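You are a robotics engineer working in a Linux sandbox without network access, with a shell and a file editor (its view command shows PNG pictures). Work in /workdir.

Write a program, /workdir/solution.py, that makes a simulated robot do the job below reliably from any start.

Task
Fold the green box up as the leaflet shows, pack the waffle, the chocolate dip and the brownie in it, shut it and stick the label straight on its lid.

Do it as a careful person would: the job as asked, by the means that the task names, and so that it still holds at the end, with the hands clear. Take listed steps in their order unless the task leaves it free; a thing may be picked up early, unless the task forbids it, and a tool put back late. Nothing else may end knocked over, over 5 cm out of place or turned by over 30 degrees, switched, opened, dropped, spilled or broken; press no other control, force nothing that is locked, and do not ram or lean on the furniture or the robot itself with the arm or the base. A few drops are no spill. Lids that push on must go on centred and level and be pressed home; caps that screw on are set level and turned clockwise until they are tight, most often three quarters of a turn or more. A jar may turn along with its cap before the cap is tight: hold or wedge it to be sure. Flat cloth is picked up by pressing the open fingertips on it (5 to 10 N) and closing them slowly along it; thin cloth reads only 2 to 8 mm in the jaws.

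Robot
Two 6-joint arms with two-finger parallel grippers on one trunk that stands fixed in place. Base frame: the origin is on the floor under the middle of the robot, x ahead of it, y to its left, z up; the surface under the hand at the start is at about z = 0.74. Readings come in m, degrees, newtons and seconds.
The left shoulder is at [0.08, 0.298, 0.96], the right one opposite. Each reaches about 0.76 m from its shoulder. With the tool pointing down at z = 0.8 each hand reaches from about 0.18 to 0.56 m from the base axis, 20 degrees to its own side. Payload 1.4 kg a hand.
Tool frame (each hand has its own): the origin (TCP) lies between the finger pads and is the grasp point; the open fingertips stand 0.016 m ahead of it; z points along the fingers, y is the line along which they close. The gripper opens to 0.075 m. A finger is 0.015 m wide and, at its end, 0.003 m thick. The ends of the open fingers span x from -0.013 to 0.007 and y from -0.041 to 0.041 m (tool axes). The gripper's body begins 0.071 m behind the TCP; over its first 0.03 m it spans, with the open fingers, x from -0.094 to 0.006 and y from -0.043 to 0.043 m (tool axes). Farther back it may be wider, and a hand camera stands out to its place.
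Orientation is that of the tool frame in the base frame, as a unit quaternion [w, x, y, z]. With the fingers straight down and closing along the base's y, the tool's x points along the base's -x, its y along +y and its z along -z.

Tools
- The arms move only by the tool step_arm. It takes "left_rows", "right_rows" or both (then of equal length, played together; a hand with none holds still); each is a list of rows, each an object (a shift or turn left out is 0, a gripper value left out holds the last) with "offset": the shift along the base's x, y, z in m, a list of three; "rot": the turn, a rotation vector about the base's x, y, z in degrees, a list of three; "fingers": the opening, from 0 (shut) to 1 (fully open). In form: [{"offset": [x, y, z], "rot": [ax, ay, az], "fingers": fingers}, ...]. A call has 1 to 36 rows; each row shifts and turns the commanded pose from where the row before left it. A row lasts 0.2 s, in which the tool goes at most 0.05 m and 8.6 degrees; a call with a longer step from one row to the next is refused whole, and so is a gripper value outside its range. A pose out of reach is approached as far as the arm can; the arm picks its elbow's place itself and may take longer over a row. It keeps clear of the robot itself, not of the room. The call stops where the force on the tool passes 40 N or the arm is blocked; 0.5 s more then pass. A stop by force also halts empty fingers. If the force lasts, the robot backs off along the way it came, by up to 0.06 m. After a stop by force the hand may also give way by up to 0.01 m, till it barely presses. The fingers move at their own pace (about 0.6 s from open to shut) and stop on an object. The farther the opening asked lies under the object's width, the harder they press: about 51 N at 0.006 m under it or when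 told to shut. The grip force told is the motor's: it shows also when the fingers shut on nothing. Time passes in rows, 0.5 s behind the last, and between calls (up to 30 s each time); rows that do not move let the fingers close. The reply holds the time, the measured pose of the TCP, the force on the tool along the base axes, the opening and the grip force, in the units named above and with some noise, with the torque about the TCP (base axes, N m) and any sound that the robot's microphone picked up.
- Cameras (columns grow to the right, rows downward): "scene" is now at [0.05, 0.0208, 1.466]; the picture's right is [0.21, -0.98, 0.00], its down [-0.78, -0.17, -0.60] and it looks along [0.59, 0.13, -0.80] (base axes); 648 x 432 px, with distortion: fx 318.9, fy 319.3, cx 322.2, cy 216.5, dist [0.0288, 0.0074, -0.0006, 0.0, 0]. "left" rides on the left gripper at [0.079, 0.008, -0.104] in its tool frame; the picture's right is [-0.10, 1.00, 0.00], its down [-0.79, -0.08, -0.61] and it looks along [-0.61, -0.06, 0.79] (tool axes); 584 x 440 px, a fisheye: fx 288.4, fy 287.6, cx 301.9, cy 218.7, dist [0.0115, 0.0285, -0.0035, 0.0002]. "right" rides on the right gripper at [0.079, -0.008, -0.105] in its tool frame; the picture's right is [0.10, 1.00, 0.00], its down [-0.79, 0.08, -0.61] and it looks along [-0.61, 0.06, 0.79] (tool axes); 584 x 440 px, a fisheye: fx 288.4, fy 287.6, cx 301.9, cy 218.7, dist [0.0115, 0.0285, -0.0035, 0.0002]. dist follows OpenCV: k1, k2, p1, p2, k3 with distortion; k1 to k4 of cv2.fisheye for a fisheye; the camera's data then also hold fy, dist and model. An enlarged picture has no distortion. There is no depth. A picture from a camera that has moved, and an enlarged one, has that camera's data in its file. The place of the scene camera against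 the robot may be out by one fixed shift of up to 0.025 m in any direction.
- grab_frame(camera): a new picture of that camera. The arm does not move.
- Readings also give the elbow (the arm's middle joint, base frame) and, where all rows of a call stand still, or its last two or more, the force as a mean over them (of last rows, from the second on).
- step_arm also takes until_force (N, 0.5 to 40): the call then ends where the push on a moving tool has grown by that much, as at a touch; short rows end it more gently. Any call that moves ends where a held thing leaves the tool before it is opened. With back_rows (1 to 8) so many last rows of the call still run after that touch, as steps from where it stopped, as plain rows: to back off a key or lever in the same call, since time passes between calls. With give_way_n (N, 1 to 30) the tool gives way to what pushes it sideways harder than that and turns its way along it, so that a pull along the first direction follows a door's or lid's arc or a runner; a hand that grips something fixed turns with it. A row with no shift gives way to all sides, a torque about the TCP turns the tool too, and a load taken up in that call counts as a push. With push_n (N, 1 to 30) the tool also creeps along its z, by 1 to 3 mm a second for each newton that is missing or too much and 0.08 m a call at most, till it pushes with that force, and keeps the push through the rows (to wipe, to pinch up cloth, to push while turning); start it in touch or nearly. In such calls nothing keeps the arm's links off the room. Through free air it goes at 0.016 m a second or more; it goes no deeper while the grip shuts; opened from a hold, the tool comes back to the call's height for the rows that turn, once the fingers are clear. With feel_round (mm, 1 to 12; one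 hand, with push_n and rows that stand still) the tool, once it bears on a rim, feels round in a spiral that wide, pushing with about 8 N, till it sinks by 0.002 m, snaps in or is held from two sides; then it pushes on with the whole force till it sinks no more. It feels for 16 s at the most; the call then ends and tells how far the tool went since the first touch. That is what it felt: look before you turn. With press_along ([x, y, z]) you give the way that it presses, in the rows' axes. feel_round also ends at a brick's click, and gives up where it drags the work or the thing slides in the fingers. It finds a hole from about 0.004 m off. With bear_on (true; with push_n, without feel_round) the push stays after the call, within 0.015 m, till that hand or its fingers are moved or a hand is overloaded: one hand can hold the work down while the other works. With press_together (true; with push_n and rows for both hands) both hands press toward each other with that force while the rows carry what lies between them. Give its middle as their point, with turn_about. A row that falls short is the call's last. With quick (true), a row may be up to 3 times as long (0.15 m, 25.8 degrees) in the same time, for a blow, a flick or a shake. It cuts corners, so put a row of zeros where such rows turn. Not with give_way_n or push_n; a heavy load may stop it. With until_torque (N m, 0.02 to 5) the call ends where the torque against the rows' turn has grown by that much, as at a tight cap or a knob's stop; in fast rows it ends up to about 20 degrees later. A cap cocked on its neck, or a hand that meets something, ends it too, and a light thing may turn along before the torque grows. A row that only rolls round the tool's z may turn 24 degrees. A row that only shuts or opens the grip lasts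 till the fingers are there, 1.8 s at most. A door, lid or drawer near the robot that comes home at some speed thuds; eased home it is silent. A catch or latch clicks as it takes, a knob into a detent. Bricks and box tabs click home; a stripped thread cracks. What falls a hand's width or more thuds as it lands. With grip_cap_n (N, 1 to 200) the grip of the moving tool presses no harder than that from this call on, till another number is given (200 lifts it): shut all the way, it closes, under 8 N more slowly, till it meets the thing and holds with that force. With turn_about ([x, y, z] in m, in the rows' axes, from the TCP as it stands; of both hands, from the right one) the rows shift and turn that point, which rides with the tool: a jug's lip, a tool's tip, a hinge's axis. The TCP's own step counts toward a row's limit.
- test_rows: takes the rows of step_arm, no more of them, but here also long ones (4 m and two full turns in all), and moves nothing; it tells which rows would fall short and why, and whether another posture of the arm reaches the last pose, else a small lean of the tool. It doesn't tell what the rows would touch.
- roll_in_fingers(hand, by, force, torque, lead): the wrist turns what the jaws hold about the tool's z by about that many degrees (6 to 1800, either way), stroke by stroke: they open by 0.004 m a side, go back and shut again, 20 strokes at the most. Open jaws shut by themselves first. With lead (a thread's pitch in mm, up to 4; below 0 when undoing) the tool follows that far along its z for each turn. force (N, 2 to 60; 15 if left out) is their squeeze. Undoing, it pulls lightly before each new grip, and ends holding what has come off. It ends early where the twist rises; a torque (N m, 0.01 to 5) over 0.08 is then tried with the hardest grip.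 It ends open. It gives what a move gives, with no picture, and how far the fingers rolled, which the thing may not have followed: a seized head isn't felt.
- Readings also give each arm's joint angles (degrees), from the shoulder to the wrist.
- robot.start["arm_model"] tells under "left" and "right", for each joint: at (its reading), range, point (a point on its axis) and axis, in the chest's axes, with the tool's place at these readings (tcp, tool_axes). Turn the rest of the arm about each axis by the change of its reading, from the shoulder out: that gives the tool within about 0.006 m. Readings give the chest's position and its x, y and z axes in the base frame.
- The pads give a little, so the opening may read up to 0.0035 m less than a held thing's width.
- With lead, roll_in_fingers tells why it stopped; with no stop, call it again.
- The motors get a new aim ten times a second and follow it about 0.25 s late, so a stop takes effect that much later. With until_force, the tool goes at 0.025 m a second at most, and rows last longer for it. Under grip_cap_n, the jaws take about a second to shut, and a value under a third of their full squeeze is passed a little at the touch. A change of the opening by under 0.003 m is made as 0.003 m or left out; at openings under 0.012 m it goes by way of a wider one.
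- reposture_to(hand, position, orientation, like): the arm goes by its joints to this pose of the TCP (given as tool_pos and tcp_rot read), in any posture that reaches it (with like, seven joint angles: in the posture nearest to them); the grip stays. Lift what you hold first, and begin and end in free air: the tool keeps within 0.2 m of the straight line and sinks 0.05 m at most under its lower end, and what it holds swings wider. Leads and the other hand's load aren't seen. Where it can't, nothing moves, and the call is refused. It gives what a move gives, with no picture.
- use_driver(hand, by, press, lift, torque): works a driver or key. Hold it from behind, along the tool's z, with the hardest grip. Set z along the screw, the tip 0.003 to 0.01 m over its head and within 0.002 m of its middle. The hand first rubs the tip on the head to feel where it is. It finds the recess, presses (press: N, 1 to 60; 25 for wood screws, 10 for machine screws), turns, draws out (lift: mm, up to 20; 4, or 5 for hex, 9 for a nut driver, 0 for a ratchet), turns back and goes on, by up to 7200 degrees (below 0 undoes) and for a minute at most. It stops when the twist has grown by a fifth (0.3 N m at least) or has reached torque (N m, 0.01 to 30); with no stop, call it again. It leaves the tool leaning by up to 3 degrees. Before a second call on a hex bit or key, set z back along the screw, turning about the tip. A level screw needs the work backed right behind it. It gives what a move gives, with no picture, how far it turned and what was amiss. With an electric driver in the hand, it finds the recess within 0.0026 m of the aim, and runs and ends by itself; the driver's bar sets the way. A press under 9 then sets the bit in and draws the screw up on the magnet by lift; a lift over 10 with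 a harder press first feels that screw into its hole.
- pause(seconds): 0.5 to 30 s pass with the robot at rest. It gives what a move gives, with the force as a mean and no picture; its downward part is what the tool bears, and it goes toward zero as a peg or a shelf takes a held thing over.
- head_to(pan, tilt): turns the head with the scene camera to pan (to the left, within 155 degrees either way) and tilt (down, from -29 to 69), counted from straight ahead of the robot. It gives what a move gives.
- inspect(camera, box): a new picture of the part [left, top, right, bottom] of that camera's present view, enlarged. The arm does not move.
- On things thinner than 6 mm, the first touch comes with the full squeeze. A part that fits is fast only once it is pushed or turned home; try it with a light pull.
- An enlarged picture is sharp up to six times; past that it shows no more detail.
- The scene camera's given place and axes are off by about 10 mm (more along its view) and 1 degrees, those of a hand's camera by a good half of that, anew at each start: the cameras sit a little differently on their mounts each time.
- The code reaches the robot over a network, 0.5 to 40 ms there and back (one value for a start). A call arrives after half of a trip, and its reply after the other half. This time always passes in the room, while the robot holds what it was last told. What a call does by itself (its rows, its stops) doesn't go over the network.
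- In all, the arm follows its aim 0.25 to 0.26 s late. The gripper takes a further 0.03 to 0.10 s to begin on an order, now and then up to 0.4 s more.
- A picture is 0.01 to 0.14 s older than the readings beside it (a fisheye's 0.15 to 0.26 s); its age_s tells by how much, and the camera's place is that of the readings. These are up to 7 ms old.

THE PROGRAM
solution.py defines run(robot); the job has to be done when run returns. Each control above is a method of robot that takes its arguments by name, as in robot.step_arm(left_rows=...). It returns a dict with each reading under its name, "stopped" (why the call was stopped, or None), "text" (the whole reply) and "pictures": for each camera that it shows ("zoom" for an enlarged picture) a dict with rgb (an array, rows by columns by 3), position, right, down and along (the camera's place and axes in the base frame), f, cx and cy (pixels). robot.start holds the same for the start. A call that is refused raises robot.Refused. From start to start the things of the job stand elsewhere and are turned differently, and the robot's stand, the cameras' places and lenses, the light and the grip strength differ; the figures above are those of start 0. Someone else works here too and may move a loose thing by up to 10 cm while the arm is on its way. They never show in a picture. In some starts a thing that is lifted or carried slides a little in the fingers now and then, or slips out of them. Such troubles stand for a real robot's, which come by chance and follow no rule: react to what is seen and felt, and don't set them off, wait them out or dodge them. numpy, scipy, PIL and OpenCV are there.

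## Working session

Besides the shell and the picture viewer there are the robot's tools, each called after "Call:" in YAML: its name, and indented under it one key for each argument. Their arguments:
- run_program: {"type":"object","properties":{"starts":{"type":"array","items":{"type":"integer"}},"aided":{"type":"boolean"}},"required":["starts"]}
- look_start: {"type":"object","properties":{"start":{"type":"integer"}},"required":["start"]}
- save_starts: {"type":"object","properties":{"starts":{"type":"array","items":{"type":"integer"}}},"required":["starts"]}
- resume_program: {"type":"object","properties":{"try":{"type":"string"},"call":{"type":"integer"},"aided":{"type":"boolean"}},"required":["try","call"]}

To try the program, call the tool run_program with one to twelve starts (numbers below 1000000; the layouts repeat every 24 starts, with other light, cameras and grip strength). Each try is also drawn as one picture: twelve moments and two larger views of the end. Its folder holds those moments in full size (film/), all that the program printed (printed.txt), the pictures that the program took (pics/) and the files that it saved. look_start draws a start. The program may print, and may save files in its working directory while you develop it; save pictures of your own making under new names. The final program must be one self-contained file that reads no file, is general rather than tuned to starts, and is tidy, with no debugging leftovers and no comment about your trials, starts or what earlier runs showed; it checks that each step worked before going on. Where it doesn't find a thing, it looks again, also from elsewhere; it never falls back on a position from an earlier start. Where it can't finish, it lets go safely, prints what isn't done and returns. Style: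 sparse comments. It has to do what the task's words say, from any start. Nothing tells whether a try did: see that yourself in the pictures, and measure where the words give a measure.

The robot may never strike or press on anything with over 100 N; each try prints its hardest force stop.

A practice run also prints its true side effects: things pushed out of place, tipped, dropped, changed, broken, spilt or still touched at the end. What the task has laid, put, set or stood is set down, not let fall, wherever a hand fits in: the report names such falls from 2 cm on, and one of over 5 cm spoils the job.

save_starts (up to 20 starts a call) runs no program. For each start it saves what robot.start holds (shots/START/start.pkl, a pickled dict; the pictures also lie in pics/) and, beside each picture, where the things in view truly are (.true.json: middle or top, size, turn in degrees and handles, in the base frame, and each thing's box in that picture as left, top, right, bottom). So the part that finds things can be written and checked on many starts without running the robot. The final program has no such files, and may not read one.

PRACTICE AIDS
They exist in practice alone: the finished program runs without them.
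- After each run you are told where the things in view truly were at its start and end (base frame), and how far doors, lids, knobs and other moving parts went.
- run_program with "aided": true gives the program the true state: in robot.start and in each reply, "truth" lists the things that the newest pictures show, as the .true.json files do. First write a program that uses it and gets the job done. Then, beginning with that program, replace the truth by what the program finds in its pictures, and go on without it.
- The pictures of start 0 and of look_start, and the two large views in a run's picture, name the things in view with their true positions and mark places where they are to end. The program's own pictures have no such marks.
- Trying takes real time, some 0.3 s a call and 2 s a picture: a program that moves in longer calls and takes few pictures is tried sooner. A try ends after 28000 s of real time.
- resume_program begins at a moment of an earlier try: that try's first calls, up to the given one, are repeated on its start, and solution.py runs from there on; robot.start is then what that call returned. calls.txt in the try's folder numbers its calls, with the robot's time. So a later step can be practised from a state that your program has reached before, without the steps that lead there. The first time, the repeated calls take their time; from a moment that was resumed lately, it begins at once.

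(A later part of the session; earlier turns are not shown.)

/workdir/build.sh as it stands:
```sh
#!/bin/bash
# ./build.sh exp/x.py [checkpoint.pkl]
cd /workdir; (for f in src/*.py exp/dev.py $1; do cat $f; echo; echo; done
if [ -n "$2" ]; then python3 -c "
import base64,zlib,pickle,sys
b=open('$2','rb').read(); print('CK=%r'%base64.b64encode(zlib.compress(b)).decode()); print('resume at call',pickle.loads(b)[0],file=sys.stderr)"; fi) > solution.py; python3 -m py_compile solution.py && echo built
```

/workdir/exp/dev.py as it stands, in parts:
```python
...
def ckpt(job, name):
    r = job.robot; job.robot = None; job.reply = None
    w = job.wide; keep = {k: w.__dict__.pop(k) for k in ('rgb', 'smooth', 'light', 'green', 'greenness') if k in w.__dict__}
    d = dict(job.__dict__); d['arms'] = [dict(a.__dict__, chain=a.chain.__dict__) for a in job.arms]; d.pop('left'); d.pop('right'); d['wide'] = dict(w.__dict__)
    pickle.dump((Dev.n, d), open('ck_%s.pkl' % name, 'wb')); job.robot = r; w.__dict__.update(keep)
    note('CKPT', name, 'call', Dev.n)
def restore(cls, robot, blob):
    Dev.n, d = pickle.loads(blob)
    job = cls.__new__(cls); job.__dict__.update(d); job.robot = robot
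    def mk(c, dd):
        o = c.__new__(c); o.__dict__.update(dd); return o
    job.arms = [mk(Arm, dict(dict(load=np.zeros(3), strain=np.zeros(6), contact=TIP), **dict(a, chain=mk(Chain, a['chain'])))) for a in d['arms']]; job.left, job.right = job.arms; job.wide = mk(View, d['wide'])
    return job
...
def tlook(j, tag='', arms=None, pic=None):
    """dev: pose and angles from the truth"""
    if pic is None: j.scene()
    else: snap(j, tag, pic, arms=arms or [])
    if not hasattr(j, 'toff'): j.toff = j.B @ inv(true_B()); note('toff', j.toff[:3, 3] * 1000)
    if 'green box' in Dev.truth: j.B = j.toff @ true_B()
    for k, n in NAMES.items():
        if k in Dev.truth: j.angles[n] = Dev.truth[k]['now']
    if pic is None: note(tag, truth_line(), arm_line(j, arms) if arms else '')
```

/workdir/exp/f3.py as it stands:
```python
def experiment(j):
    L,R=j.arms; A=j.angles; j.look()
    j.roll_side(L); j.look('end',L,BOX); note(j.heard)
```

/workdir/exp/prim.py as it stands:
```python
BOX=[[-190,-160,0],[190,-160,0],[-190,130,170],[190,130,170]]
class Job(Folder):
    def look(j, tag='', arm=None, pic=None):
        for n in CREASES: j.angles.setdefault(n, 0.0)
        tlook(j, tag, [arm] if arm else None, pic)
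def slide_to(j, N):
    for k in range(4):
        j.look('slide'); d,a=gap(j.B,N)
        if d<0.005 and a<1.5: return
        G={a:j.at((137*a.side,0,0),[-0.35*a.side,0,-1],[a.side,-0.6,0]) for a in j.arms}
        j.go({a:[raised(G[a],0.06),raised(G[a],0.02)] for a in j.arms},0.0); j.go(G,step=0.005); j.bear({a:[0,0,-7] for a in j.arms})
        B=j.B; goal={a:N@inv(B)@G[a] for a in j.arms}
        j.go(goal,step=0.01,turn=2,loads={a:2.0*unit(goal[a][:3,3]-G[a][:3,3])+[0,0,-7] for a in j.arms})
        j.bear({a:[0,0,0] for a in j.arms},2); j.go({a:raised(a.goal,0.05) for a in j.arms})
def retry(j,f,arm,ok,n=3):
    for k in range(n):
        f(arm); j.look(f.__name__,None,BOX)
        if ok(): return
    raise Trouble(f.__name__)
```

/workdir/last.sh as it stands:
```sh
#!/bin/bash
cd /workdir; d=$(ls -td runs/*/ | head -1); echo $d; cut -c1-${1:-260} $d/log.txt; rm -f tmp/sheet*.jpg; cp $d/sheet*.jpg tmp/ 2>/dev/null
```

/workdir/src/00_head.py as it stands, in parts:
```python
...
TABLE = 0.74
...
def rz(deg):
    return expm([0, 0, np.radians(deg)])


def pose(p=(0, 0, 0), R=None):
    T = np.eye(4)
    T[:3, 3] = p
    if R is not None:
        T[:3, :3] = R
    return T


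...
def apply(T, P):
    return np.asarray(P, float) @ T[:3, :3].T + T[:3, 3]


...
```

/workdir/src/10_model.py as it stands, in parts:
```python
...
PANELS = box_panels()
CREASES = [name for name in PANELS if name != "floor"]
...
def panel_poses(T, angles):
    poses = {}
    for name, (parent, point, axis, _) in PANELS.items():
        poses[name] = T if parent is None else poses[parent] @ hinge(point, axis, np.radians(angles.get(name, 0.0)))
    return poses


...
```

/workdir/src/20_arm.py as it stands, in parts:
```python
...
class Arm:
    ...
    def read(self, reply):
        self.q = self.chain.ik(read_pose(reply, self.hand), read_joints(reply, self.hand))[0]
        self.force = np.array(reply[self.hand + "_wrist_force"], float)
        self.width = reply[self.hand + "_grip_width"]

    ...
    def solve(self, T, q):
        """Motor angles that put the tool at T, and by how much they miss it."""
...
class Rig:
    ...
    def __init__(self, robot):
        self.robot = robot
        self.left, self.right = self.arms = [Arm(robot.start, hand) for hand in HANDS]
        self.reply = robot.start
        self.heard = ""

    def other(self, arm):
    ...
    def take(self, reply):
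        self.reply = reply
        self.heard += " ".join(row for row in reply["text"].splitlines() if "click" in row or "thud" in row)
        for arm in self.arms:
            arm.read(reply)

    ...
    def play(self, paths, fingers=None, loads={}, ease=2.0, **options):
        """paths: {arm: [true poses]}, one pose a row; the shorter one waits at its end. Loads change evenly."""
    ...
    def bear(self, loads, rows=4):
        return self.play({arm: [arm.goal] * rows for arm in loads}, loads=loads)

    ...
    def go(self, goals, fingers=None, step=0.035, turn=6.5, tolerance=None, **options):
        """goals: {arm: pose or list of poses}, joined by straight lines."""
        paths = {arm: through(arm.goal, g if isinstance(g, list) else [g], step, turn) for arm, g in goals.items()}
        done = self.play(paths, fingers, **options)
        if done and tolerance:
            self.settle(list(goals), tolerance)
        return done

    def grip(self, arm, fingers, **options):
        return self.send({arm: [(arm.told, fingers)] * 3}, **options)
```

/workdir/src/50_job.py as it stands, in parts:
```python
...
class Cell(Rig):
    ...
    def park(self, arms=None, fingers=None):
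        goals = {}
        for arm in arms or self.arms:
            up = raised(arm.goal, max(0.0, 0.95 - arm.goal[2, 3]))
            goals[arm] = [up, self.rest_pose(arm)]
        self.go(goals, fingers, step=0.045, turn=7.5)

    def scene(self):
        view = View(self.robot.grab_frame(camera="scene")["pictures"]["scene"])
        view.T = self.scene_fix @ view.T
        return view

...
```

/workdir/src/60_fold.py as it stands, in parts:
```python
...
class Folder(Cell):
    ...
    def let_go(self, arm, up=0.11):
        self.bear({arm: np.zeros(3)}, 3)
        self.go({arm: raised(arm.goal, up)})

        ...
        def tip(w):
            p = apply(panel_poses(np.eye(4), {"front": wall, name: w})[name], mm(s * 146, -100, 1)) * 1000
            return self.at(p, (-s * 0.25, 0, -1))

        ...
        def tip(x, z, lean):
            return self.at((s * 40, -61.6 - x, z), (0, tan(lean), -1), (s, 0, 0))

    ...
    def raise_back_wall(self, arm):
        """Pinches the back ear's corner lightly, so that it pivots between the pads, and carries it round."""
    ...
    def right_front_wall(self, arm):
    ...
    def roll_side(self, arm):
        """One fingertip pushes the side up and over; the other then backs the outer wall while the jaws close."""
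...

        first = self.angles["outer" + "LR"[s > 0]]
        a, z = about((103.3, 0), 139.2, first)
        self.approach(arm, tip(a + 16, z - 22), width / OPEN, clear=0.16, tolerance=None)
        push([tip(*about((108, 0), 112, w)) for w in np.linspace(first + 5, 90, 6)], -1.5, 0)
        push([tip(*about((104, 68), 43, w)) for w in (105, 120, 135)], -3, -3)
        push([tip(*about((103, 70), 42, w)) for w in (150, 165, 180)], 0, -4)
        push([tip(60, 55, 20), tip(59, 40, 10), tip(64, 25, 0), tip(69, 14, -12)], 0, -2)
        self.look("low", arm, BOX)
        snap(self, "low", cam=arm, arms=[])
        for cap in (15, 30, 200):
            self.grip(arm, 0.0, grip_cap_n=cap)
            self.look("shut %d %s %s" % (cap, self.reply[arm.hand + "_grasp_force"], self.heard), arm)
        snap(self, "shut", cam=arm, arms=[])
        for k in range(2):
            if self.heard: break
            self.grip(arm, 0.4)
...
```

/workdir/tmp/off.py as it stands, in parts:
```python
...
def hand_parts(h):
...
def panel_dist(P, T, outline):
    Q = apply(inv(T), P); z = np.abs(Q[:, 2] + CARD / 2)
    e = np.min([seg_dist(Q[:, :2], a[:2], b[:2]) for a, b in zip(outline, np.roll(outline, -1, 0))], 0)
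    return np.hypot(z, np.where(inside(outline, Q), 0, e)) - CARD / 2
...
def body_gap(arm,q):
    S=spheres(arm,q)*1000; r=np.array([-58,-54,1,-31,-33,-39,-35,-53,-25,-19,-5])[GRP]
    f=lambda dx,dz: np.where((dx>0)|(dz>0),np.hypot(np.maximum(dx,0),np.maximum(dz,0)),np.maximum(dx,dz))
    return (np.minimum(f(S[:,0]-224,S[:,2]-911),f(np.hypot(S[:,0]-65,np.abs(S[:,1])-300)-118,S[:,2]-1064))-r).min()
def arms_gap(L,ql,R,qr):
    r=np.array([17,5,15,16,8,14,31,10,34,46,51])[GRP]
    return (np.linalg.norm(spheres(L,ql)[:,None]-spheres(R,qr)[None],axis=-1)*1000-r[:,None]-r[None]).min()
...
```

Call:
resume_program:
  try: "runs/038_start0"
  call: 200
  aided: true

```text
start 0: the program ran to its end; ended at 354 s after 24 calls; force stops 0; side effects: waffle box right back ear is still touched; waffle box right front ear is still touched; picture: runs/040_start0/film.png
truly, at the start (base frame, m): green box middle [0.432, 0.085, 0.741], turned -76.0 degrees; waffle middle [0.457, 0.403, 0.749], turned 129.0 degrees; green box inside top [0.435, 0.086, 0.743], turned -76.0 degrees; chocolate dip middle [0.32, 0.573, 0.748], turned -28.0 degrees; brownie middle [0.336, 0.398, 0.748], turned 170.0 degrees; label middle [0.402, -0.283, 0.815], turned -84.0 degrees; label feeder middle [0.439, -0.279, 0.777], turned -84.0 degrees; green box left inner wall middle [0.379, 0.29, 0.741], turned to 0.0 degrees (shut 90.0, open 0.0); green box left front ear middle [0.309, 0.185, 0.741], turned to -0.0 degrees (shut 90.0, open 0.0); green box left wall top middle [0.388, 0.255, 0.741], turned to 0.0 degrees (shut 90.0, open 0.0); green box left outer wall middle [0.397, 0.219, 0.741], turned to 0.0 degrees (shut 90.0, open 0.0); green box left back ear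 middle [0.491, 0.233, 0.741], turned to 0.0 degrees (shut 90.0, open 0.0); green box front wall middle [0.339, 0.062, 0.741], turned to 0.0 degrees (shut 90.0, open 0.0); green box right inner wall middle [0.485, -0.119, 0.741], turned to 0.0 degrees (shut 90.0, open 0.0); green box back wall middle [0.524, 0.109, 0.741], turned to -0.0 degrees (shut 90.0, open 0.0); green box right front ear middle [0.372, -0.062, 0.741], turned to -0.0 degrees (shut 90.0, open 0.0)
truly, at the end (base frame, m): green box middle [0.427, 0.033, 0.741], turned -88.0 degrees; waffle middle [0.457, 0.403, 0.749], turned 129.0 degrees; green box inside top [0.431, 0.033, 0.743], turned -88.0 degrees; chocolate dip middle [0.32, 0.573, 0.748], turned -28.0 degrees; brownie middle [0.336, 0.398, 0.748], turned 170.0 degrees; label middle [0.402, -0.283, 0.815], turned -84.0 degrees; green box right back ear middle [0.465, -0.065, 0.775], turned to 90.1 degrees (shut 90.0, open 0.0); green box right front ear middle [0.396, -0.067, 0.774], turned to 92.0 degrees (shut 90.0, open 0.0); green box right outer wall middle [0.432, -0.104, 0.742], turned to 0.7 degrees (shut 90.0, open 0.0); green box left inner wall middle [0.422, 0.144, 0.809], turned to 60.9 degrees (shut 90.0, open 0.0); green box left front ear middle [0.389, 0.132, 0.774], turned to 89.0 degrees (shut 90.0, open 0.0); green box left wall top middle [0.421, 0.178, 0.798], turned to 54.5 degrees (shut 90.0, open 0.0); green box right wall top middle [0.433, -0.141, 0.742], turned to 0.1 degrees (shut 90.0, open 0.0); green box right lid wing middle [0.497, -0.082, 0.87], turned to 0.7 degrees (shut 90.0, open 0.0); green box left outer wall middle [0.422, 0.158, 0.768], turned to 51.7 degrees (shut 90.0, open 0.0); green box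 left lid wing middle [0.489, 0.153, 0.87], turned to 0.0 degrees (shut 90.0, open 0.0)
truly, parts that move: green box left inner wall turns from 90 (shut) to 0 (open) degrees: 0 at the start, 0 to 112 on the way, 60.9 at the end; green box left front ear turns from 90 (shut) to 0 (open) degrees: -0 at the start, -0 to 92.6 on the way, 89 at the end; green box left wall top turns from 90 (shut) to 0 (open) degrees: 0 at the start, 0 to 99.5 on the way, 54.5 at the end; green box left outer wall turns from 90 (shut) to 0 (open) degrees: 0 at the start, 0 to 90.5 on the way, 51.7 at the end; green box left back ear turns from 90 (shut) to 0 (open) degrees: 0 at the start, 0 to 92.5 on the way, 89.5 at the end; green box front wall turns from 90 (shut) to 0 (open) degrees: 0 at the start, 0 to 89.3 on the way, 89.3 at the end; green box right inner wall turns from 90 (shut) to 0 (open) degrees: 0 at the start, 0 to 0 on the way, -0 at the end; green box back wall turns from 90 (shut) to 0 (open) degrees: -0 at the start, -0 to 88.3 on the way, 88.3 at the end
```

```bash
cd /workdir && ./last.sh
```

```text
runs/040_start0/
[201]  box [0.425, 0.035, 0.741] -88 tilt 0 | F=89 B=88 lid=-1 feL=91 feR=91 beR=90 wR=1 
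[207] low box [0.425, 0.035, 0.741] -87 tilt 0 | F=89 feL=90 beL=91 oL=90 tL=100 iL=47 feR=91 beR=90 l tip [-86.1  -2.3  21.6] err [7.3 2.7 2.4] F [-1. -3.  1.] w50
[208] low box [0.425, 0.035, 0.741] -87 tilt 0 | F=89 feL=90 beL=91 oL=90 tL=100 iL=47 feR=91 beR=90 
[210] shut 15 10.1  box [0.425, 0.035, 0.741] -87 tilt 0 | feL=90 beL=91 oL=90 tL=98 iL=63 feR=91 beR=90 wR=1 l tip [-93.8  -1.5  22. ] err [-0.3  3.4  2.8] F [-4. -2.  3.] w35
[212] shut 30 19.1  box [0.425, 0.035, 0.742] -88 tilt 0 | feL=92 beL=92 oL=90 tL=72 iL=100 feR=92 beR=90 wR=1 l tip [-98.6  -1.9  23. ] err [-5.1  3.3  3.8] F [-6. -3. 10.] w24
[214] shut 200 46.1  box [0.425, 0.034, 0.742] -88 tilt 0 | feL=90 beL=90 oL=90 tL=68 iL=112 feR=92 beR=90 wR=1 l tip [-102.9   -2.6   23.9] err [-8.7  3.2  4.7] F [-6. -3.  8.] w16
[215] shut box [0.425, 0.034, 0.742] -88 tilt 0 | feL=90 beL=90 oL=90 tL=68 iL=112 feR=92 beR=90 wR=1 
[218] again 46.8  box [0.425, 0.034, 0.742] -88 tilt 0 | feL=90 beL=90 oL=90 tL=72 iL=108 feR=92 beR=90 wR=1 l tip [-102.5   -3.    23.8] err [-8.   2.8  4.6] F [-8. -4.  8.] w16
[221] again 50.6  box [0.426, 0.033, 0.743] -88 tilt 1 | feL=90 beL=90 oL=90 tL=73 iL=107 feR=92 beR=90 oR=1 wR=1 l tip [-102.4   -7.7   22.9] err [-7.2 -0.9  3.7] F [-8. -4.  8.] w16
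[224] end box [0.427, 0.033, 0.741] -88 tilt 0 | feL=89 oL=52 tL=54 iL=61 feR=92 beR=90 oR=1 wR=1 l tip [-97.3 -29.9 102.8] err [2.7 6.8 4.8] F [-1.  0. -2.] w34
[224] 
[224] CKPT end call 224
```

View /workdir/tmp/sheet0.jpg

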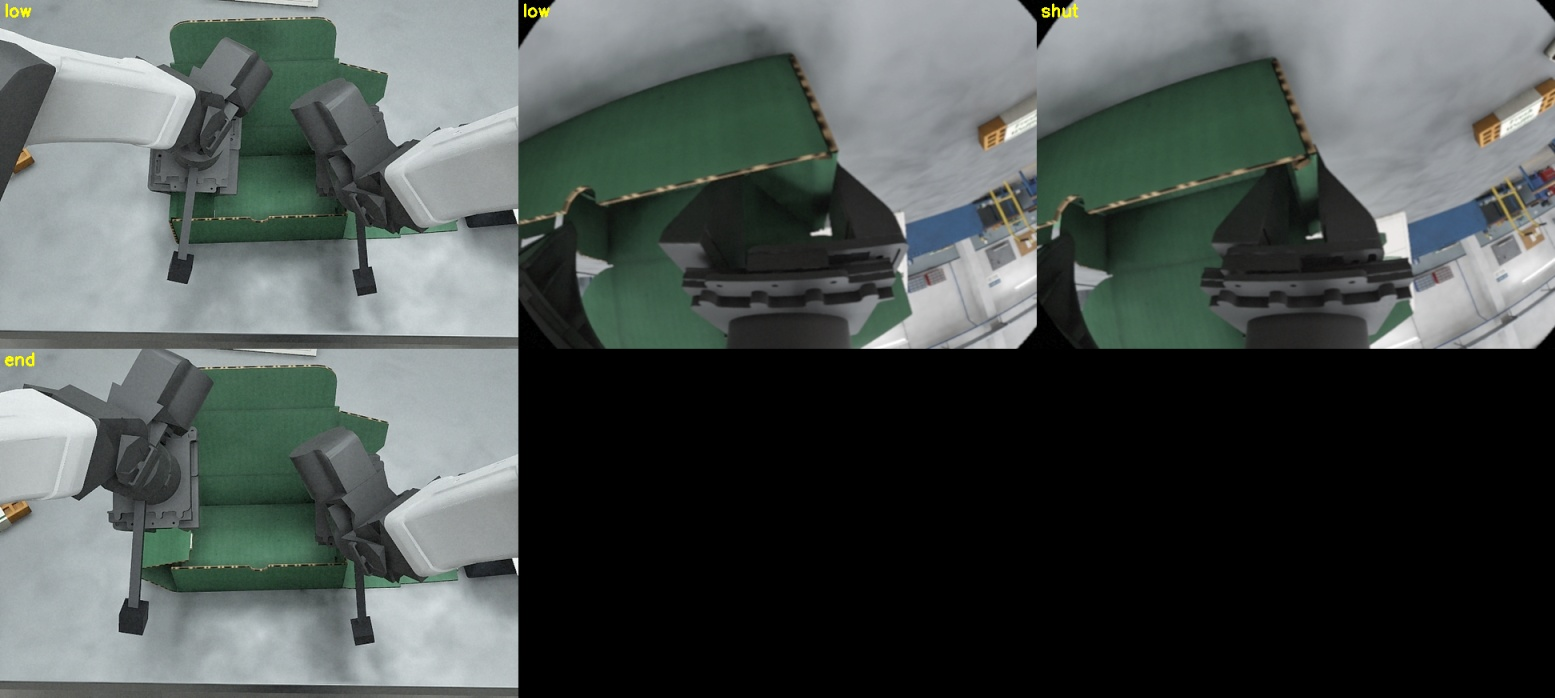

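```bash
cd /workdir
python3 - <<'E'
p='src/60_fold.py'; s=open(p).read()
a=s.index('        self.look("low", arm, BOX)')
s=s[:a]+'''        self.grip(arm, 0.0, grip_cap_n=35)
        self.look("shut", arm); ckpt(self, "shut")
        self.grip(arm, 0.0, grip_cap_n=10)
        self.go({arm: tip(75, 22, 0)}, step=0.004, turn=3, loads={arm: np.zeros(3)})
        self.look("level %s" % self.heard, arm)
        for cap, down in ((10, 12), (10, 22), (18, 30)):
            self.grip(arm, 0.0, grip_cap_n=cap)
            self.bear({arm: [0, 0, -down]})
            self.look("down %s %s" % (self.reply[arm.hand + "_grasp_force"], self.heard), arm)
            if self.heard: break
        self.bear({arm: np.zeros(3)})
        self.grip(arm, 0.45)
        self.go({arm: [tip(75, 30, 0), tip(75, 30, 0) @ pose([0, 0, -0.075])]}, loads={arm: np.zeros(3)})
'''
open(p,'w').write(s)
E
./build.sh "exp/prim.py exp/f3.py" runs/038_start0/ck_free.pkl
```

```text
builtresume at call 200
```

Call:
resume_program:
  try: "runs/038_start0"
  call: 200
  aided: true

```text
start 0: the program ran to its end; ended at 351 s after 18 calls; force stops 0; side effects: waffle box right back ear is still touched; waffle box right front ear is still touched; picture: runs/041_start0/film.png
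truly, at the start (base frame, m): green box middle [0.432, 0.085, 0.741], turned -76.0 degrees; waffle middle [0.457, 0.403, 0.749], turned 129.0 degrees; green box inside top [0.435, 0.086, 0.743], turned -76.0 degrees; chocolate dip middle [0.32, 0.573, 0.748], turned -28.0 degrees; brownie middle [0.336, 0.398, 0.748], turned 170.0 degrees; label middle [0.402, -0.283, 0.815], turned -84.0 degrees; label feeder middle [0.439, -0.279, 0.777], turned -84.0 degrees; green box left inner wall middle [0.379, 0.29, 0.741], turned to 0.0 degrees (shut 90.0, open 0.0); green box left front ear middle [0.309, 0.185, 0.741], turned to -0.0 degrees (shut 90.0, open 0.0); green box left wall top middle [0.388, 0.255, 0.741], turned to 0.0 degrees (shut 90.0, open 0.0); green box left outer wall middle [0.397, 0.219, 0.741], turned to 0.0 degrees (shut 90.0, open 0.0); green box left back ear middle [0.491, 0.233, 0.741], turned to 0.0 degrees (shut 90.0, open 0.0); green box front wall middle [0.339, 0.062, 0.741], turned to 0.0 degrees (shut 90.0, open 0.0); green box right inner wall middle [0.485, -0.119, 0.741], turned to 0.0 degrees (shut 90.0, open 0.0); green box back wall middle [0.524, 0.109, 0.741], turned to -0.0 degrees (shut 90.0, open 0.0); green box right front ear middle [0.372, -0.062, 0.741], turned to -0.0 degrees (shut 90.0, open 0.0)
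truly, at the end (base frame, m): green box middle [0.425, 0.034, 0.741], turned -87.0 degrees; waffle middle [0.457, 0.403, 0.749], turned 129.0 degrees; green box inside top [0.429, 0.035, 0.743], turned -87.0 degrees; chocolate dip middle [0.32, 0.573, 0.748], turned -28.0 degrees; brownie middle [0.336, 0.398, 0.748], turned 170.0 degrees; label middle [0.402, -0.283, 0.815], turned -84.0 degrees; green box right back ear middle [0.464, -0.064, 0.775], turned to 89.8 degrees (shut 90.0, open 0.0); green box right front ear middle [0.395, -0.066, 0.774], turned to 91.7 degrees (shut 90.0, open 0.0); green box left wall top middle [0.421, 0.134, 0.81], turned to 80.4 degrees (shut 90.0, open 0.0); green box right outer wall middle [0.431, -0.103, 0.742], turned to 0.1 degrees (shut 90.0, open 0.0); green box left front ear middle [0.386, 0.133, 0.774], turned to 89.6 degrees (shut 90.0, open 0.0); green box left inner wall middle [0.421, 0.131, 0.777], turned to 99.0 degrees (shut 90.0, open 0.0); green box right wall top middle [0.433, -0.14, 0.742], turned to 0.1 degrees (shut 90.0, open 0.0); green box left outer wall middle [0.42, 0.138, 0.776], turned to 89.7 degrees (shut 90.0, open 0.0); green box right lid wing middle [0.496, -0.08, 0.87], turned to 0.7 degrees (shut 90.0, open 0.0); green box left lid wing middle [0.486, 0.155, 0.87], turned to 0.0 degrees (shut 90.0, open 0.0)
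truly, parts that move: green box left inner wall turns from 90 (shut) to 0 (open) degrees: 0 at the start, 0 to 111.2 on the way, 99 at the end; green box left front ear turns from 90 (shut) to 0 (open) degrees: -0 at the start, -0 to 90.7 on the way, 89.6 at the end; green box left wall top turns from 90 (shut) to 0 (open) degrees: 0 at the start, 0 to 99.5 on the way, 80.4 at the end; green box left outer wall turns from 90 (shut) to 0 (open) degrees: 0 at the start, 0 to 90.4 on the way, 89.7 at the end; green box left back ear turns from 90 (shut) to 0 (open) degrees: 0 at the start, 0 to 91.9 on the way, 89.5 at the end; green box front wall turns from 90 (shut) to 0 (open) degrees: 0 at the start, 0 to 89.4 on the way, 89.4 at the end; green box right inner wall turns from 90 (shut) to 0 (open) degrees: 0 at the start, 0 to 0 on the way, -0 at the end; green box back wall turns from 90 (shut) to 0 (open) degrees: -0 at the start, -0 to 88.3 on the way, 88.3 at the end
```

```bash
cd /workdir && ./last.sh
```

```text
runs/041_start0/
[201]  box [0.425, 0.035, 0.741] -88 tilt 0 | F=89 B=88 lid=-1 feL=91 feR=91 beR=90 wR=1 
[208] shut box [0.425, 0.034, 0.742] -88 tilt 0 | feL=90 beL=90 oL=90 tL=69 iL=111 feR=92 beR=90 wR=1 l tip [-102.9   -2.3   23.3] err [-8.7  2.8  4.1] F [-6. -3.  6.] w17
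[208] CKPT shut call 208
[211] level  box [0.425, 0.034, 0.741] -87 tilt 0 | F=89 feL=90 beL=90 oL=90 tL=77 iL=103 feR=92 beR=90 wR=1 l tip [-101.9   -3.1   22. ] err [-1.7  1.8  0. ] F [ 2.  3. -2.] w9
[213] TEXT ['heard: click, click']
[214] down 8.4 heard: click, click box [0.425, 0.034, 0.741] -87 tilt 0 | F=89 feL=90 beL=90 oL=90 tL=80 iL=100 feR=92 beR=90 wR=1 l tip [-100.3   -3.4   21.2] err [-0.2  1.4 -0.8] F [ 1.  0. 12.] w9
[218] end box [0.425, 0.034, 0.741] -87 tilt 0 | feL=90 beL=90 oL=90 tL=80 iL=99 feR=92 beR=90 wR=1 l tip [-99.4 -31.  101.6] err [0.6 5.7 3.6] F [ 0.  1. -2.] w33
[218] heard: click, click
[218] CKPT end call 218
```

```bash
cd /workdir
python3 - <<'E'
p='src/60_fold.py'; s=open(p).read()
a=s.index('        self.look("shut", arm); ckpt')
s=s[:a]+'''        self.look("shut", arm)
        self.grip(arm, 0.0, grip_cap_n=10)
        self.go({arm: tip(75, 22, 0)}, step=0.004, turn=3, loads={arm: np.zeros(3)})
        self.clicks = 0
        for cap, down in ((10, 14), (16, 24), (22, 30)):
            self.grip(arm, 0.0, grip_cap_n=cap)
            self.bear({arm: [0, 0, -down]})
            self.look("down %s" % self.clicks, arm)
            if self.clicks >= 2 and down > 20:
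                break
        self.play({arm: [arm.T] * 3}, loads={arm: [0, 0, -15]})
        self.grip(arm, 0.0, grip_cap_n=40)

    def release(self, arm, fingers=0.42, back=0.09):
        """Opens the jaws and draws the hand back along the fingers."""
        self.play({arm: [arm.T] * 3}, loads={arm: np.zeros(3)})
        self.grip(arm, fingers, grip_cap_n=200)
        self.go({arm: arm.goal @ pose([0, 0, -back])})
'''
open(p,'w').write(s)
p='src/20_arm.py'; s=open(p).read()
s=s.replace('''        self.heard = ""
''','''        self.clicks = 0
''').replace('''        self.heard += " ".join(row for row in reply["text"].splitlines() if "click" in row or "thud" in row)
''','''        self.clicks += sum(row.count("click") for row in reply["text"].splitlines() if row.startswith("heard"))
''')
open(p,'w').write(s)
p='exp/dev.py'; s=open(p).read()
s=s.replace("job.__dict__.update(d); job.robot = robot","job.__dict__.update(d); job.robot = robot; job.clicks = 0")
open(p,'w').write(s)
E
cat > exp/f3.py <<'E'
def experiment(j):
    L,R=j.arms; A=j.angles; j.look()
    j.roll_side(L); ckpt(j,'left')
    j.release(R,0.25,0.07); j.look('rel',L,BOX)
    retry(j,j.lift_side,R,lambda:A['outerR']>25); ckpt(j,'sideR')
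    j.roll_side(R); j.release(R); j.release(L); j.park(); j.look('end',None,[[-190,-160,0],[190,-160,0],[-190,130,260],[190,130,260]])
E
./build.sh "exp/prim.py exp/f3.py" runs/038_start0/ck_free.pkl
```

```text
builtresume at call 200
```

Call:
resume_program:
  try: "runs/038_start0"
  call: 200
  aided: true

```text
start 0: the program ran to its end; ended at 423 s after 52 calls; force stops 0; side effects: waffle box left side is still touched; waffle box left inner is still touched; picture: runs/042_start0/film.png
truly, at the start (base frame, m): green box middle [0.432, 0.085, 0.741], turned -76.0 degrees; waffle middle [0.457, 0.403, 0.749], turned 129.0 degrees; green box inside top [0.435, 0.086, 0.743], turned -76.0 degrees; chocolate dip middle [0.32, 0.573, 0.748], turned -28.0 degrees; brownie middle [0.336, 0.398, 0.748], turned 170.0 degrees; label middle [0.402, -0.283, 0.815], turned -84.0 degrees; label feeder middle [0.439, -0.279, 0.777], turned -84.0 degrees; green box left inner wall middle [0.379, 0.29, 0.741], turned to 0.0 degrees (shut 90.0, open 0.0); green box left front ear middle [0.309, 0.185, 0.741], turned to -0.0 degrees (shut 90.0, open 0.0); green box left wall top middle [0.388, 0.255, 0.741], turned to 0.0 degrees (shut 90.0, open 0.0); green box left outer wall middle [0.397, 0.219, 0.741], turned to 0.0 degrees (shut 90.0, open 0.0); green box left back ear middle [0.491, 0.233, 0.741], turned to 0.0 degrees (shut 90.0, open 0.0); green box front wall middle [0.339, 0.062, 0.741], turned to 0.0 degrees (shut 90.0, open 0.0); green box right inner wall middle [0.485, -0.119, 0.741], turned to 0.0 degrees (shut 90.0, open 0.0); green box back wall middle [0.524, 0.109, 0.741], turned to -0.0 degrees (shut 90.0, open 0.0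); green box right front ear middle [0.372, -0.062, 0.741], turned to -0.0 degrees (shut 90.0, open 0.0)
truly, at the end (base frame, m): green box middle [0.436, 0.057, 0.741], turned -82.0 degrees; waffle middle [0.457, 0.403, 0.749], turned 129.0 degrees; green box inside top [0.44, 0.057, 0.743], turned -82.0 degrees; chocolate dip middle [0.32, 0.573, 0.748], turned -28.0 degrees; brownie middle [0.336, 0.398, 0.748], turned 170.0 degrees; label middle [0.402, -0.283, 0.815], turned -84.0 degrees; green box left inner wall middle [0.422, 0.153, 0.776], turned to 94.0 degrees (shut 90.0, open 0.0); green box left outer wall middle [0.421, 0.159, 0.776], turned to 90.4 degrees (shut 90.0, open 0.0); green box left front ear middle [0.388, 0.151, 0.774], turned to 89.9 degrees (shut 90.0, open 0.0); green box left wall top middle [0.422, 0.155, 0.81], turned to 86.4 degrees (shut 90.0, open 0.0); green box left back ear middle [0.458, 0.161, 0.776], turned to 90.0 degrees (shut 90.0, open 0.0); green box right lid wing middle [0.5, -0.041, 0.871], turned to 57.2 degrees (shut 90.0, open 0.0); green box front wall middle [0.375, 0.048, 0.775], turned to 89.5 degrees (shut 90.0, open 0.0); green box left lid wing middle [0.49, 0.183, 0.87], turned to 0.0 degrees (shut 90.0, open 0.0); green box back wall middle [0.499, 0.066, 0.776], turned to 85.7 degrees (shut 90.0, open 0.0); green box lid middle [0.506, 0.067, 0.869], turned to -0.0 degrees (shut 90.0, open 0.0)
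truly, parts that move: green box left inner wall turns from 90 (shut) to 0 (open) degrees: 0 at the start, 0 to 111.2 on the way, 94 at the end; green box left front ear turns from 90 (shut) to 0 (open) degrees: -0 at the start, -0 to 90.7 on the way, 89.9 at the end; green box left wall top turns from 90 (shut) to 0 (open) degrees: 0 at the start, 0 to 99.5 on the way, 86.4 at the end; green box left outer wall turns from 90 (shut) to 0 (open) degrees: 0 at the start, 0 to 90.4 on the way, 90.4 at the end; green box left back ear turns from 90 (shut) to 0 (open) degrees: 0 at the start, 0 to 91.9 on the way, 90 at the end; green box front wall turns from 90 (shut) to 0 (open) degrees: 0 at the start, 0 to 89.5 on the way, 89.5 at the end; green box right inner wall turns from 90 (shut) to 0 (open) degrees: 0 at the start, 0 to 0 on the way, 0 at the end; green box back wall turns from 90 (shut) to 0 (open) degrees: -0 at the start, -0 to 88.3 on the way, 85.7 at the end
```

```bash
cd /workdir && ./last.sh
```

```text
runs/042_start0/
[201]  box [0.425, 0.035, 0.741] -88 tilt 0 | F=89 B=88 lid=-1 feL=91 feR=91 beR=90 wR=1 
[208] shut box [0.425, 0.034, 0.742] -88 tilt 0 | feL=90 beL=90 oL=90 tL=69 iL=111 feR=92 beR=90 wR=1 l tip [-103.    -2.2   23.5] err [-8.8  2.9  4.3] F [-6. -2.  7.] w17
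[212] TEXT ['heard: click, click']
[213] down 2 box [0.425, 0.034, 0.741] -87 tilt 0 | F=89 feL=90 beL=90 oL=90 tL=80 iL=100 feR=92 beR=90 wR=1 l tip [-99.8  -3.4  20.9] err [ 0.1  1.4 -1.1] F [ 1.  1. 13.] w9
[216] down 2 box [0.425, 0.034, 0.741] -87 tilt 0 | F=89 feL=90 beL=90 oL=90 tL=80 iL=100 feR=92 beR=90 wR=1 l tip [-99.9  -4.5  18.8] err [ 0.   0.3 -3.2] F [ 1.  1. 22.] w9
[218] CKPT left call 218
[222] rel box [0.425, 0.034, 0.741] -87 tilt 0 | F=89 feL=90 beL=90 oL=90 tL=80 iL=100 feR=91 beR=90 wR=1 l tip [-100.    -2.7   21.3] err [-0.1  1.8  2.5] F [ 1. -0. 10.] w9
[230] up box [0.434, 0.047, 0.742] -83 tilt 0 | F=90 B=86 lid=-3 feL=90 beL=90 oL=90 tL=82 iL=98 feR=91 wR=59 r tip [ 59.2 -16.2 128. ] err [-1.3 -2.5  2.6] F [ 3. -5. -0.] w74
[232] lift_side box [0.433, 0.047, 0.741] -84 tilt 0 | F=90 B=85 lid=-2 feL=90 beL=90 oL=90 tL=82 iL=99 beR=90 wR=43 
[240] up box [0.443, 0.052, 0.752] -79 tilt 6 | F=90 feL=90 beL=90 oL=90 tL=85 iL=95 feR=91 beR=90 wR=102 r tip [119.5  -8.1 117.8] err [67.5  6.7 -7.6] F [15. -6. -1.] w73
[242] lift_side box [0.434, 0.052, 0.741] -83 tilt 0 | F=90 B=86 lid=-1 feL=90 beL=90 oL=90 tL=84 iL=96 beR=90 wR=57 
[250] up box [0.442, 0.057, 0.748] -79 tilt 4 | F=90 feL=90 beL=90 oL=90 tL=87 iL=93 feR=91 beR=90 wR=96 r tip [125.6  -6.2 118.6] err [72.5  6.  -6.8] F [15. -5. -1.] w73
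[252] lift_side box [0.436, 0.057, 0.741] -82 tilt 0 | F=90 B=86 feL=90 beL=90 oL=90 tL=86 iL=94 beR=90 wR=57 
[252] Traceback (most recent call last):
  File "solution.py", line 1032, in run
    experiment(job)
    ~~~~~~~~~~^^^^^
  File "solution.py", line 1094, in experiment
    retry(j,j.lift_side,R,lambda:A['outerR']>25); ckpt(j,'sideR')
    ~~~~~^^^^^^^^^^^^^^^^^^^^^^^^^^^^^^^^^^^^^^^
  File "solution.py", line 1087, in retry
    raise Trouble(f.__name__)
<run_path>.Trouble: lift_side

[252] CKPT end call 252
```

View /workdir/tmp/sheet0.jpg

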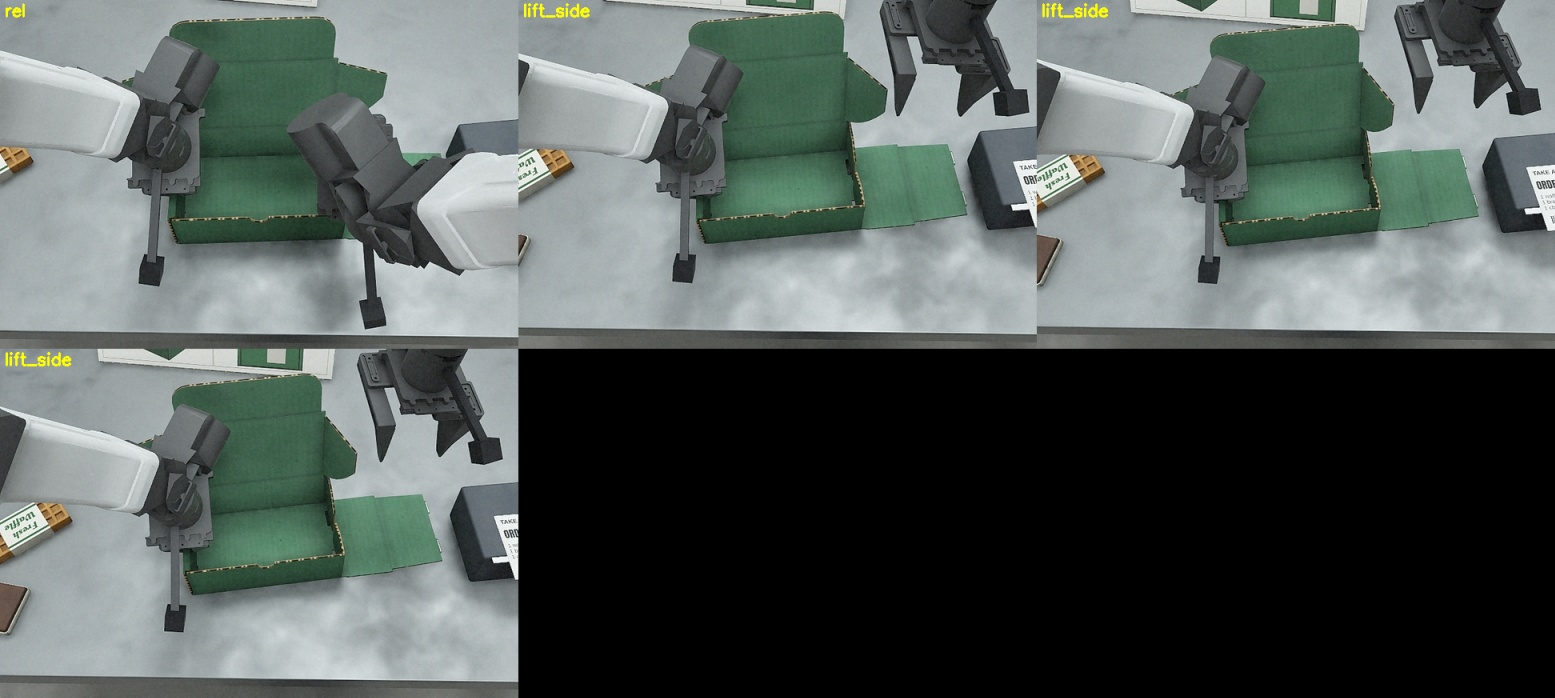

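```bash
cd /workdir
cat > tmp/dry.py <<'E'
# dry run of primitives: reach + arm gaps + clearance to panels
exec(open('/workdir/tmp/off.py').read())
_HP={}
def parts(h):
    k=round(h)
    if k not in _HP: _HP[k]={n:P[::3] if n!='cam' else P for n,P in hand_parts(k).items()}
    return _HP[k]
class Dry(Job):
    skip=(); worst=dict(miss=0,body=999,joint=999,arms=999); near={}
    def look(j,*a,**k): pass
    def settle(j,*a,**k): pass
    def play(j,paths,fingers=None,loads={},**o):
        n=max(len(p) for p in paths.values()); poses=panel_poses(j.B,j.angles)
        up=[k for k in PANELS if k not in j.skip and apply(poses[k],PANELS[k][3])[:,2].max()>TABLE+0.006]
        for k in range(n):
            for arm,p in paths.items():
                T=p[min(k,len(p)-1)]; arm.q,m=arm.solve(T,arm.aim); arm.aim=arm.q; arm.goal=T
                f=fingers.get(arm) if isinstance(fingers,dict) else fingers
                if f is not None: arm.fingers=f[k] if np.ndim(f) else f
                w=j.worst; w['miss']=max(w['miss'],m*1000); w['body']=min(w['body'],body_gap(arm,arm.q))
                w['joint']=min(w['joint'],np.degrees(np.minimum(arm.q-arm.chain.low,arm.chain.high-arm.q)[1:].min()))
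                if k%2==0 or k==n-1:
                    for name,P in parts(arm.fingers*37.5).items():
                        P=apply(T,P); D={kk:panel_dist(P,poses[kk],PANELS[kk][3]).min()*1000 for kk in up}
                        if name in('body','cam'): D['table']=(P[:,2].min()-TABLE)*1000
                        for kk,d in D.items():
                            key='%s.%s/%s'%(arm.hand[0],name.rstrip('+-'),kk)
                            if d<j.near.get(key,14): j.near[key]=d
            j.worst['arms']=min(j.worst['arms'],arms_gap(j.left,j.left.q,j.right,j.right.q))
        return True
    def grip(j,arm,f,**o): arm.fingers=f
    def test(j,f,*a,skip=(),**k):
        j.worst=dict(miss=0,body=999,joint=999,arms=999); j.near={}; j.skip=skip; f(*a,**k)
        print(f.__name__,' '.join('%s=%.0f'%kv for kv in j.worst.items()),'|',' '.join('%s=%.0f'%kv for kv in j.near.items()))
def dry(path,x=0.416,y=0.03,yaw=-90):
    j=restore(Dry,None,open(path,'rb').read()); j.B=pose([x,y,j.B[2,3]],rz(yaw)); j.angles={n:0.0 for n in CREASES}; j.clicks=0; j.reply={}
    for a in j.arms: a.strain=np.zeros(6); a.load=np.zeros(3)
    return j
E
cat > tmp/r2.py <<'E'
exec(open('/workdir/tmp/dry.py').read())
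for hold in (((0.3,0.65,-1),20,20),((0.42,0.5,-1),15,20),((0.45,0.6,-1),10,25),((0.35,0.45,-1),25,10)):
    j=dry('runs/006_start0/ck_cal.pkl',0.416,0.035,-90); L,R=j.arms; A=j.angles; print(hold)
    A.update(front=85,fearR=-38,fearL=91,bearL=92,outerL=45)
    j.test(j.hold,L,*hold)
    j.test(j.crease_back_ear,R); A['bearR']=92
    j.test(j.crease_front_ear,R,skip=['fearR']); A['fearR']=91
    j.test(j.lift_side,R); A['outerR']=45
    j.test(j.right_front_wall,R,skip=['front'])
    j.test(j.raise_back_wall,R,skip=['bearR']); A['back']=88
    j.test(j.let_go,L)
E
time python3 tmp/r2.py
```

```text
((0.3, 0.65, -1), 20, 20)
hold miss=0 body=64 joint=10 arms=483 | 
crease_back_ear miss=0 body=88 joint=10 arms=8 | 
crease_front_ear miss=0 body=45 joint=12 arms=13 | r.f/front=-1
lift_side miss=0 body=158 joint=18 arms=29 | 
right_front_wall miss=0 body=27 joint=22 arms=41 | 
raise_back_wall miss=0 body=52 joint=21 arms=29 | r.f/fearR=1
let_go miss=0 body=125 joint=55 arms=26 | l.body/lid=12
((0.42, 0.5, -1), 15, 20)
hold miss=0 body=67 joint=10 arms=480 | l.body/fearL=12
crease_back_ear miss=0 body=88 joint=10 arms=5 | 
crease_front_ear miss=0 body=45 joint=12 arms=13 | r.f/front=-1
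lift_side miss=0 body=158 joint=18 arms=34 | 
right_front_wall miss=0 body=27 joint=22 arms=47 | 
raise_back_wall miss=0 body=52 joint=21 arms=25 | r.f/fearR=1
let_go miss=0 body=134 joint=59 arms=25 | l.f/lid=10 l.body/lid=0 l.body/fearL=12 l.body/bearL=13 l.body/wingL=0 l.f/tuck=14 l.body/tuck=-0
((0.45, 0.6, -1), 10, 25)
hold miss=0 body=66 joint=10 arms=477 | 
crease_back_ear miss=0 body=88 joint=10 arms=6 | 
crease_front_ear miss=0 body=45 joint=12 arms=13 | r.f/front=-1
lift_side miss=0 body=158 joint=18 arms=35 | 
right_front_wall miss=0 body=27 joint=22 arms=40 | 
raise_back_wall miss=0 body=52 joint=21 arms=19 | r.f/fearR=1
let_go miss=0 body=134 joint=57 arms=19 | l.f/lid=13 l.body/lid=0 l.body/bearL=13 l.body/wingL=4 l.body/tuck=3
((0.35, 0.45, -1), 25, 10)
hold miss=0 body=66 joint=10 arms=485 | l.body/fearL=6
crease_back_ear miss=0 body=88 joint=10 arms=8 | 
crease_front_ear miss=0 body=45 joint=12 arms=13 | r.f/front=-1
lift_side miss=0 body=158 joint=18 arms=39 | 
right_front_wall miss=0 body=27 joint=22 arms=55 | 
raise_back_wall miss=0 body=52 joint=21 arms=36 | r.f/fearR=1
let_go miss=0 body=126 joint=60 arms=35 | l.body/lid=3 l.body/fearL=6 l.body/wingL=7 l.body/tuck=6
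real	0m12.819s
user	0m12.872s
sys	0m0.060s
```

```bash
cd /workdir && cat > exp/f1.py <<'E'
TALL=[[-190,-160,0],[190,-160,0],[-190,130,260],[190,130,260]]
def experiment(j):
    L,R=j.arms; A=j.angles; j.look()
    j.hold(R,(-0.55,0,-1)); j.look('held')
    retry(j,j.crease_back_ear,L,lambda:A['bearL']>85)
    retry(j,j.lift_front_ear,L,lambda:A['fearL']>9)
    retry(j,j.lift_front_wall,L,lambda:A['front']>15,1)
    retry(j,j.flatten_front_ear,L,lambda:A['fearL']<12,2); ckpt(j,'wall20')
    retry(j,j.overbend_front_wall,L,lambda:A['front']>84,2); ckpt(j,'wall90')
    retry(j,j.crease_front_ear,L,lambda:A['fearL']>86,2); ckpt(j,'earL')
    retry(j,j.lift_side,L,lambda:A['outerL']>25); ckpt(j,'sideL')
    j.let_go(R); j.park([R]); j.hold(L,(0.3,0.65,-1),23,17); j.look('held')
    retry(j,j.crease_back_ear,R,lambda:A['bearR']>85)
    retry(j,j.crease_front_ear,R,lambda:A['fearR']>86,2); ckpt(j,'earR')
    retry(j,j.lift_side,R,lambda:A['outerR']>25); ckpt(j,'sideR')
    j.right_front_wall(R); j.look('r')
    j.raise_back_wall(R); j.go({L:[L.goal@pose([0,0,-0.12])]}); j.look('free',R); ckpt(j,'free')
    if A['back']<80: return
    j.roll_side(L); ckpt(j,'left')
    j.release(R,0.25,0.07); j.look('rel',L,BOX); ckpt(j,'rel')
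    j.roll_side(R); j.release(R); j.release(L); j.park(); j.look('end',None,TALL)
E
sed -i "s/f(arm); j.look(f.__name__,None,BOX)/f(arm); j.look(f.__name__)/" exp/prim.py
python3 - <<'E'
p='exp/dev.py'; s=open(p).read()
s=s.replace("""    if pic is None: j.scene()
""","""    if pic is None: j.robot.inspect(camera='scene', box=[120, 40, 520, 380])
""") if False else s
open(p,'w').write(s)
E
./build.sh "exp/prim.py exp/f1.py" runs/032_start0/ck_placed.pkl
```

```text
builtresume at call 70
```

Call:
resume_program:
  try: "runs/032_start0"
  call: 70
  aided: true

```text
start 0: the program ran to its end; ended at 200 s after 64 calls; force stops 0; side effects: waffle box is still touched; picture: runs/043_start0/film.png
truly, at the start (base frame, m): green box middle [0.432, 0.085, 0.741], turned -76.0 degrees; waffle middle [0.457, 0.403, 0.749], turned 129.0 degrees; green box inside top [0.435, 0.086, 0.743], turned -76.0 degrees; chocolate dip middle [0.32, 0.573, 0.748], turned -28.0 degrees; brownie middle [0.336, 0.398, 0.748], turned 170.0 degrees; label middle [0.402, -0.283, 0.815], turned -84.0 degrees; label feeder middle [0.439, -0.279, 0.777], turned -84.0 degrees; green box left inner wall middle [0.379, 0.29, 0.741], turned to 0.0 degrees (shut 90.0, open 0.0); green box left front ear middle [0.309, 0.185, 0.741], turned to -0.0 degrees (shut 90.0, open 0.0); green box left wall top middle [0.388, 0.255, 0.741], turned to 0.0 degrees (shut 90.0, open 0.0); green box left outer wall middle [0.397, 0.219, 0.741], turned to 0.0 degrees (shut 90.0, open 0.0); green box left back ear middle [0.491, 0.233, 0.741], turned to 0.0 degrees (shut 90.0, open 0.0); green box front wall middle [0.339, 0.062, 0.741], turned to 0.0 degrees (shut 90.0, open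 0.0); green box right inner wall middle [0.485, -0.119, 0.741], turned to 0.0 degrees (shut 90.0, open 0.0); green box back wall middle [0.524, 0.109, 0.741], turned to -0.0 degrees (shut 90.0, open 0.0); green box right front ear middle [0.372, -0.062, 0.741], turned to -0.0 degrees (shut 90.0, open 0.0)
truly, at the end (base frame, m): green box middle [0.424, 0.034, 0.741], turned -87.0 degrees; waffle middle [0.457, 0.403, 0.749], turned 129.0 degrees; green box inside top [0.428, 0.035, 0.743], turned -87.0 degrees; chocolate dip middle [0.32, 0.573, 0.748], turned -28.0 degrees; brownie middle [0.336, 0.398, 0.748], turned 170.0 degrees; label middle [0.402, -0.283, 0.815], turned -84.0 degrees; green box back wall middle [0.519, 0.039, 0.741], turned to 0.0 degrees (shut 90.0, open 0.0); green box front wall middle [0.357, 0.031, 0.775], turned to 81.2 degrees (shut 90.0, open 0.0); green box right outer wall middle [0.43, -0.103, 0.742], turned to 0.0 degrees (shut 90.0, open 0.0); green box right back ear middle [0.524, -0.088, 0.742], turned to 0.9 degrees (shut 90.0, open 0.0); green box left front ear middle [0.336, 0.153, 0.771], turned to -35.6 degrees (shut 90.0, open 0.0); green box right front ear middle [0.347, -0.092, 0.771], turned to -35.9 degrees (shut 90.0, open 0.0); green box right wall top middle [0.432, -0.14, 0.742], turned to 0.1 degrees (shut 90.0, open 0.0); green box left back ear middle [0.513, 0.138, 0.769], turned to 92.1 degrees (shut 90.0, open 0.0); green box lid middle [0.613, 0.043, 0.741], turned to -0.0 degrees (shut 90.0, open 0.0); green box left outer wall middle [0.417, 0.172, 0.742], turned to 0.0 degrees (shut 90.0, open 0.0)
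truly, parts that move: green box left inner wall turns from 90 (shut) to 0 (open) degrees: 0 at the start, 0 to 0 on the way, -0 at the end; green box left front ear turns from 90 (shut) to 0 (open) degrees: -0 at the start, -50.3 to 54.5 on the way, -35.6 at the end; green box left wall top turns from 90 (shut) to 0 (open) degrees: 0 at the start, 0 to 1.1 on the way, 1.1 at the end; green box left outer wall turns from 90 (shut) to 0 (open) degrees: 0 at the start, -0.2 to 0 on the way, 0 at the end; green box left back ear turns from 90 (shut) to 0 (open) degrees: 0 at the start, 0 to 172 on the way, 92.1 at the end; green box front wall turns from 90 (shut) to 0 (open) degrees: 0 at the start, 0 to 154.2 on the way, 81.2 at the end; green box right inner wall turns from 90 (shut) to 0 (open) degrees: 0 at the start, 0 to 0 on the way, -0 at the end; green box back wall turns from 90 (shut) to 0 (open) degrees: -0 at the start, -0 to -0 on the way, 0 at the end
```

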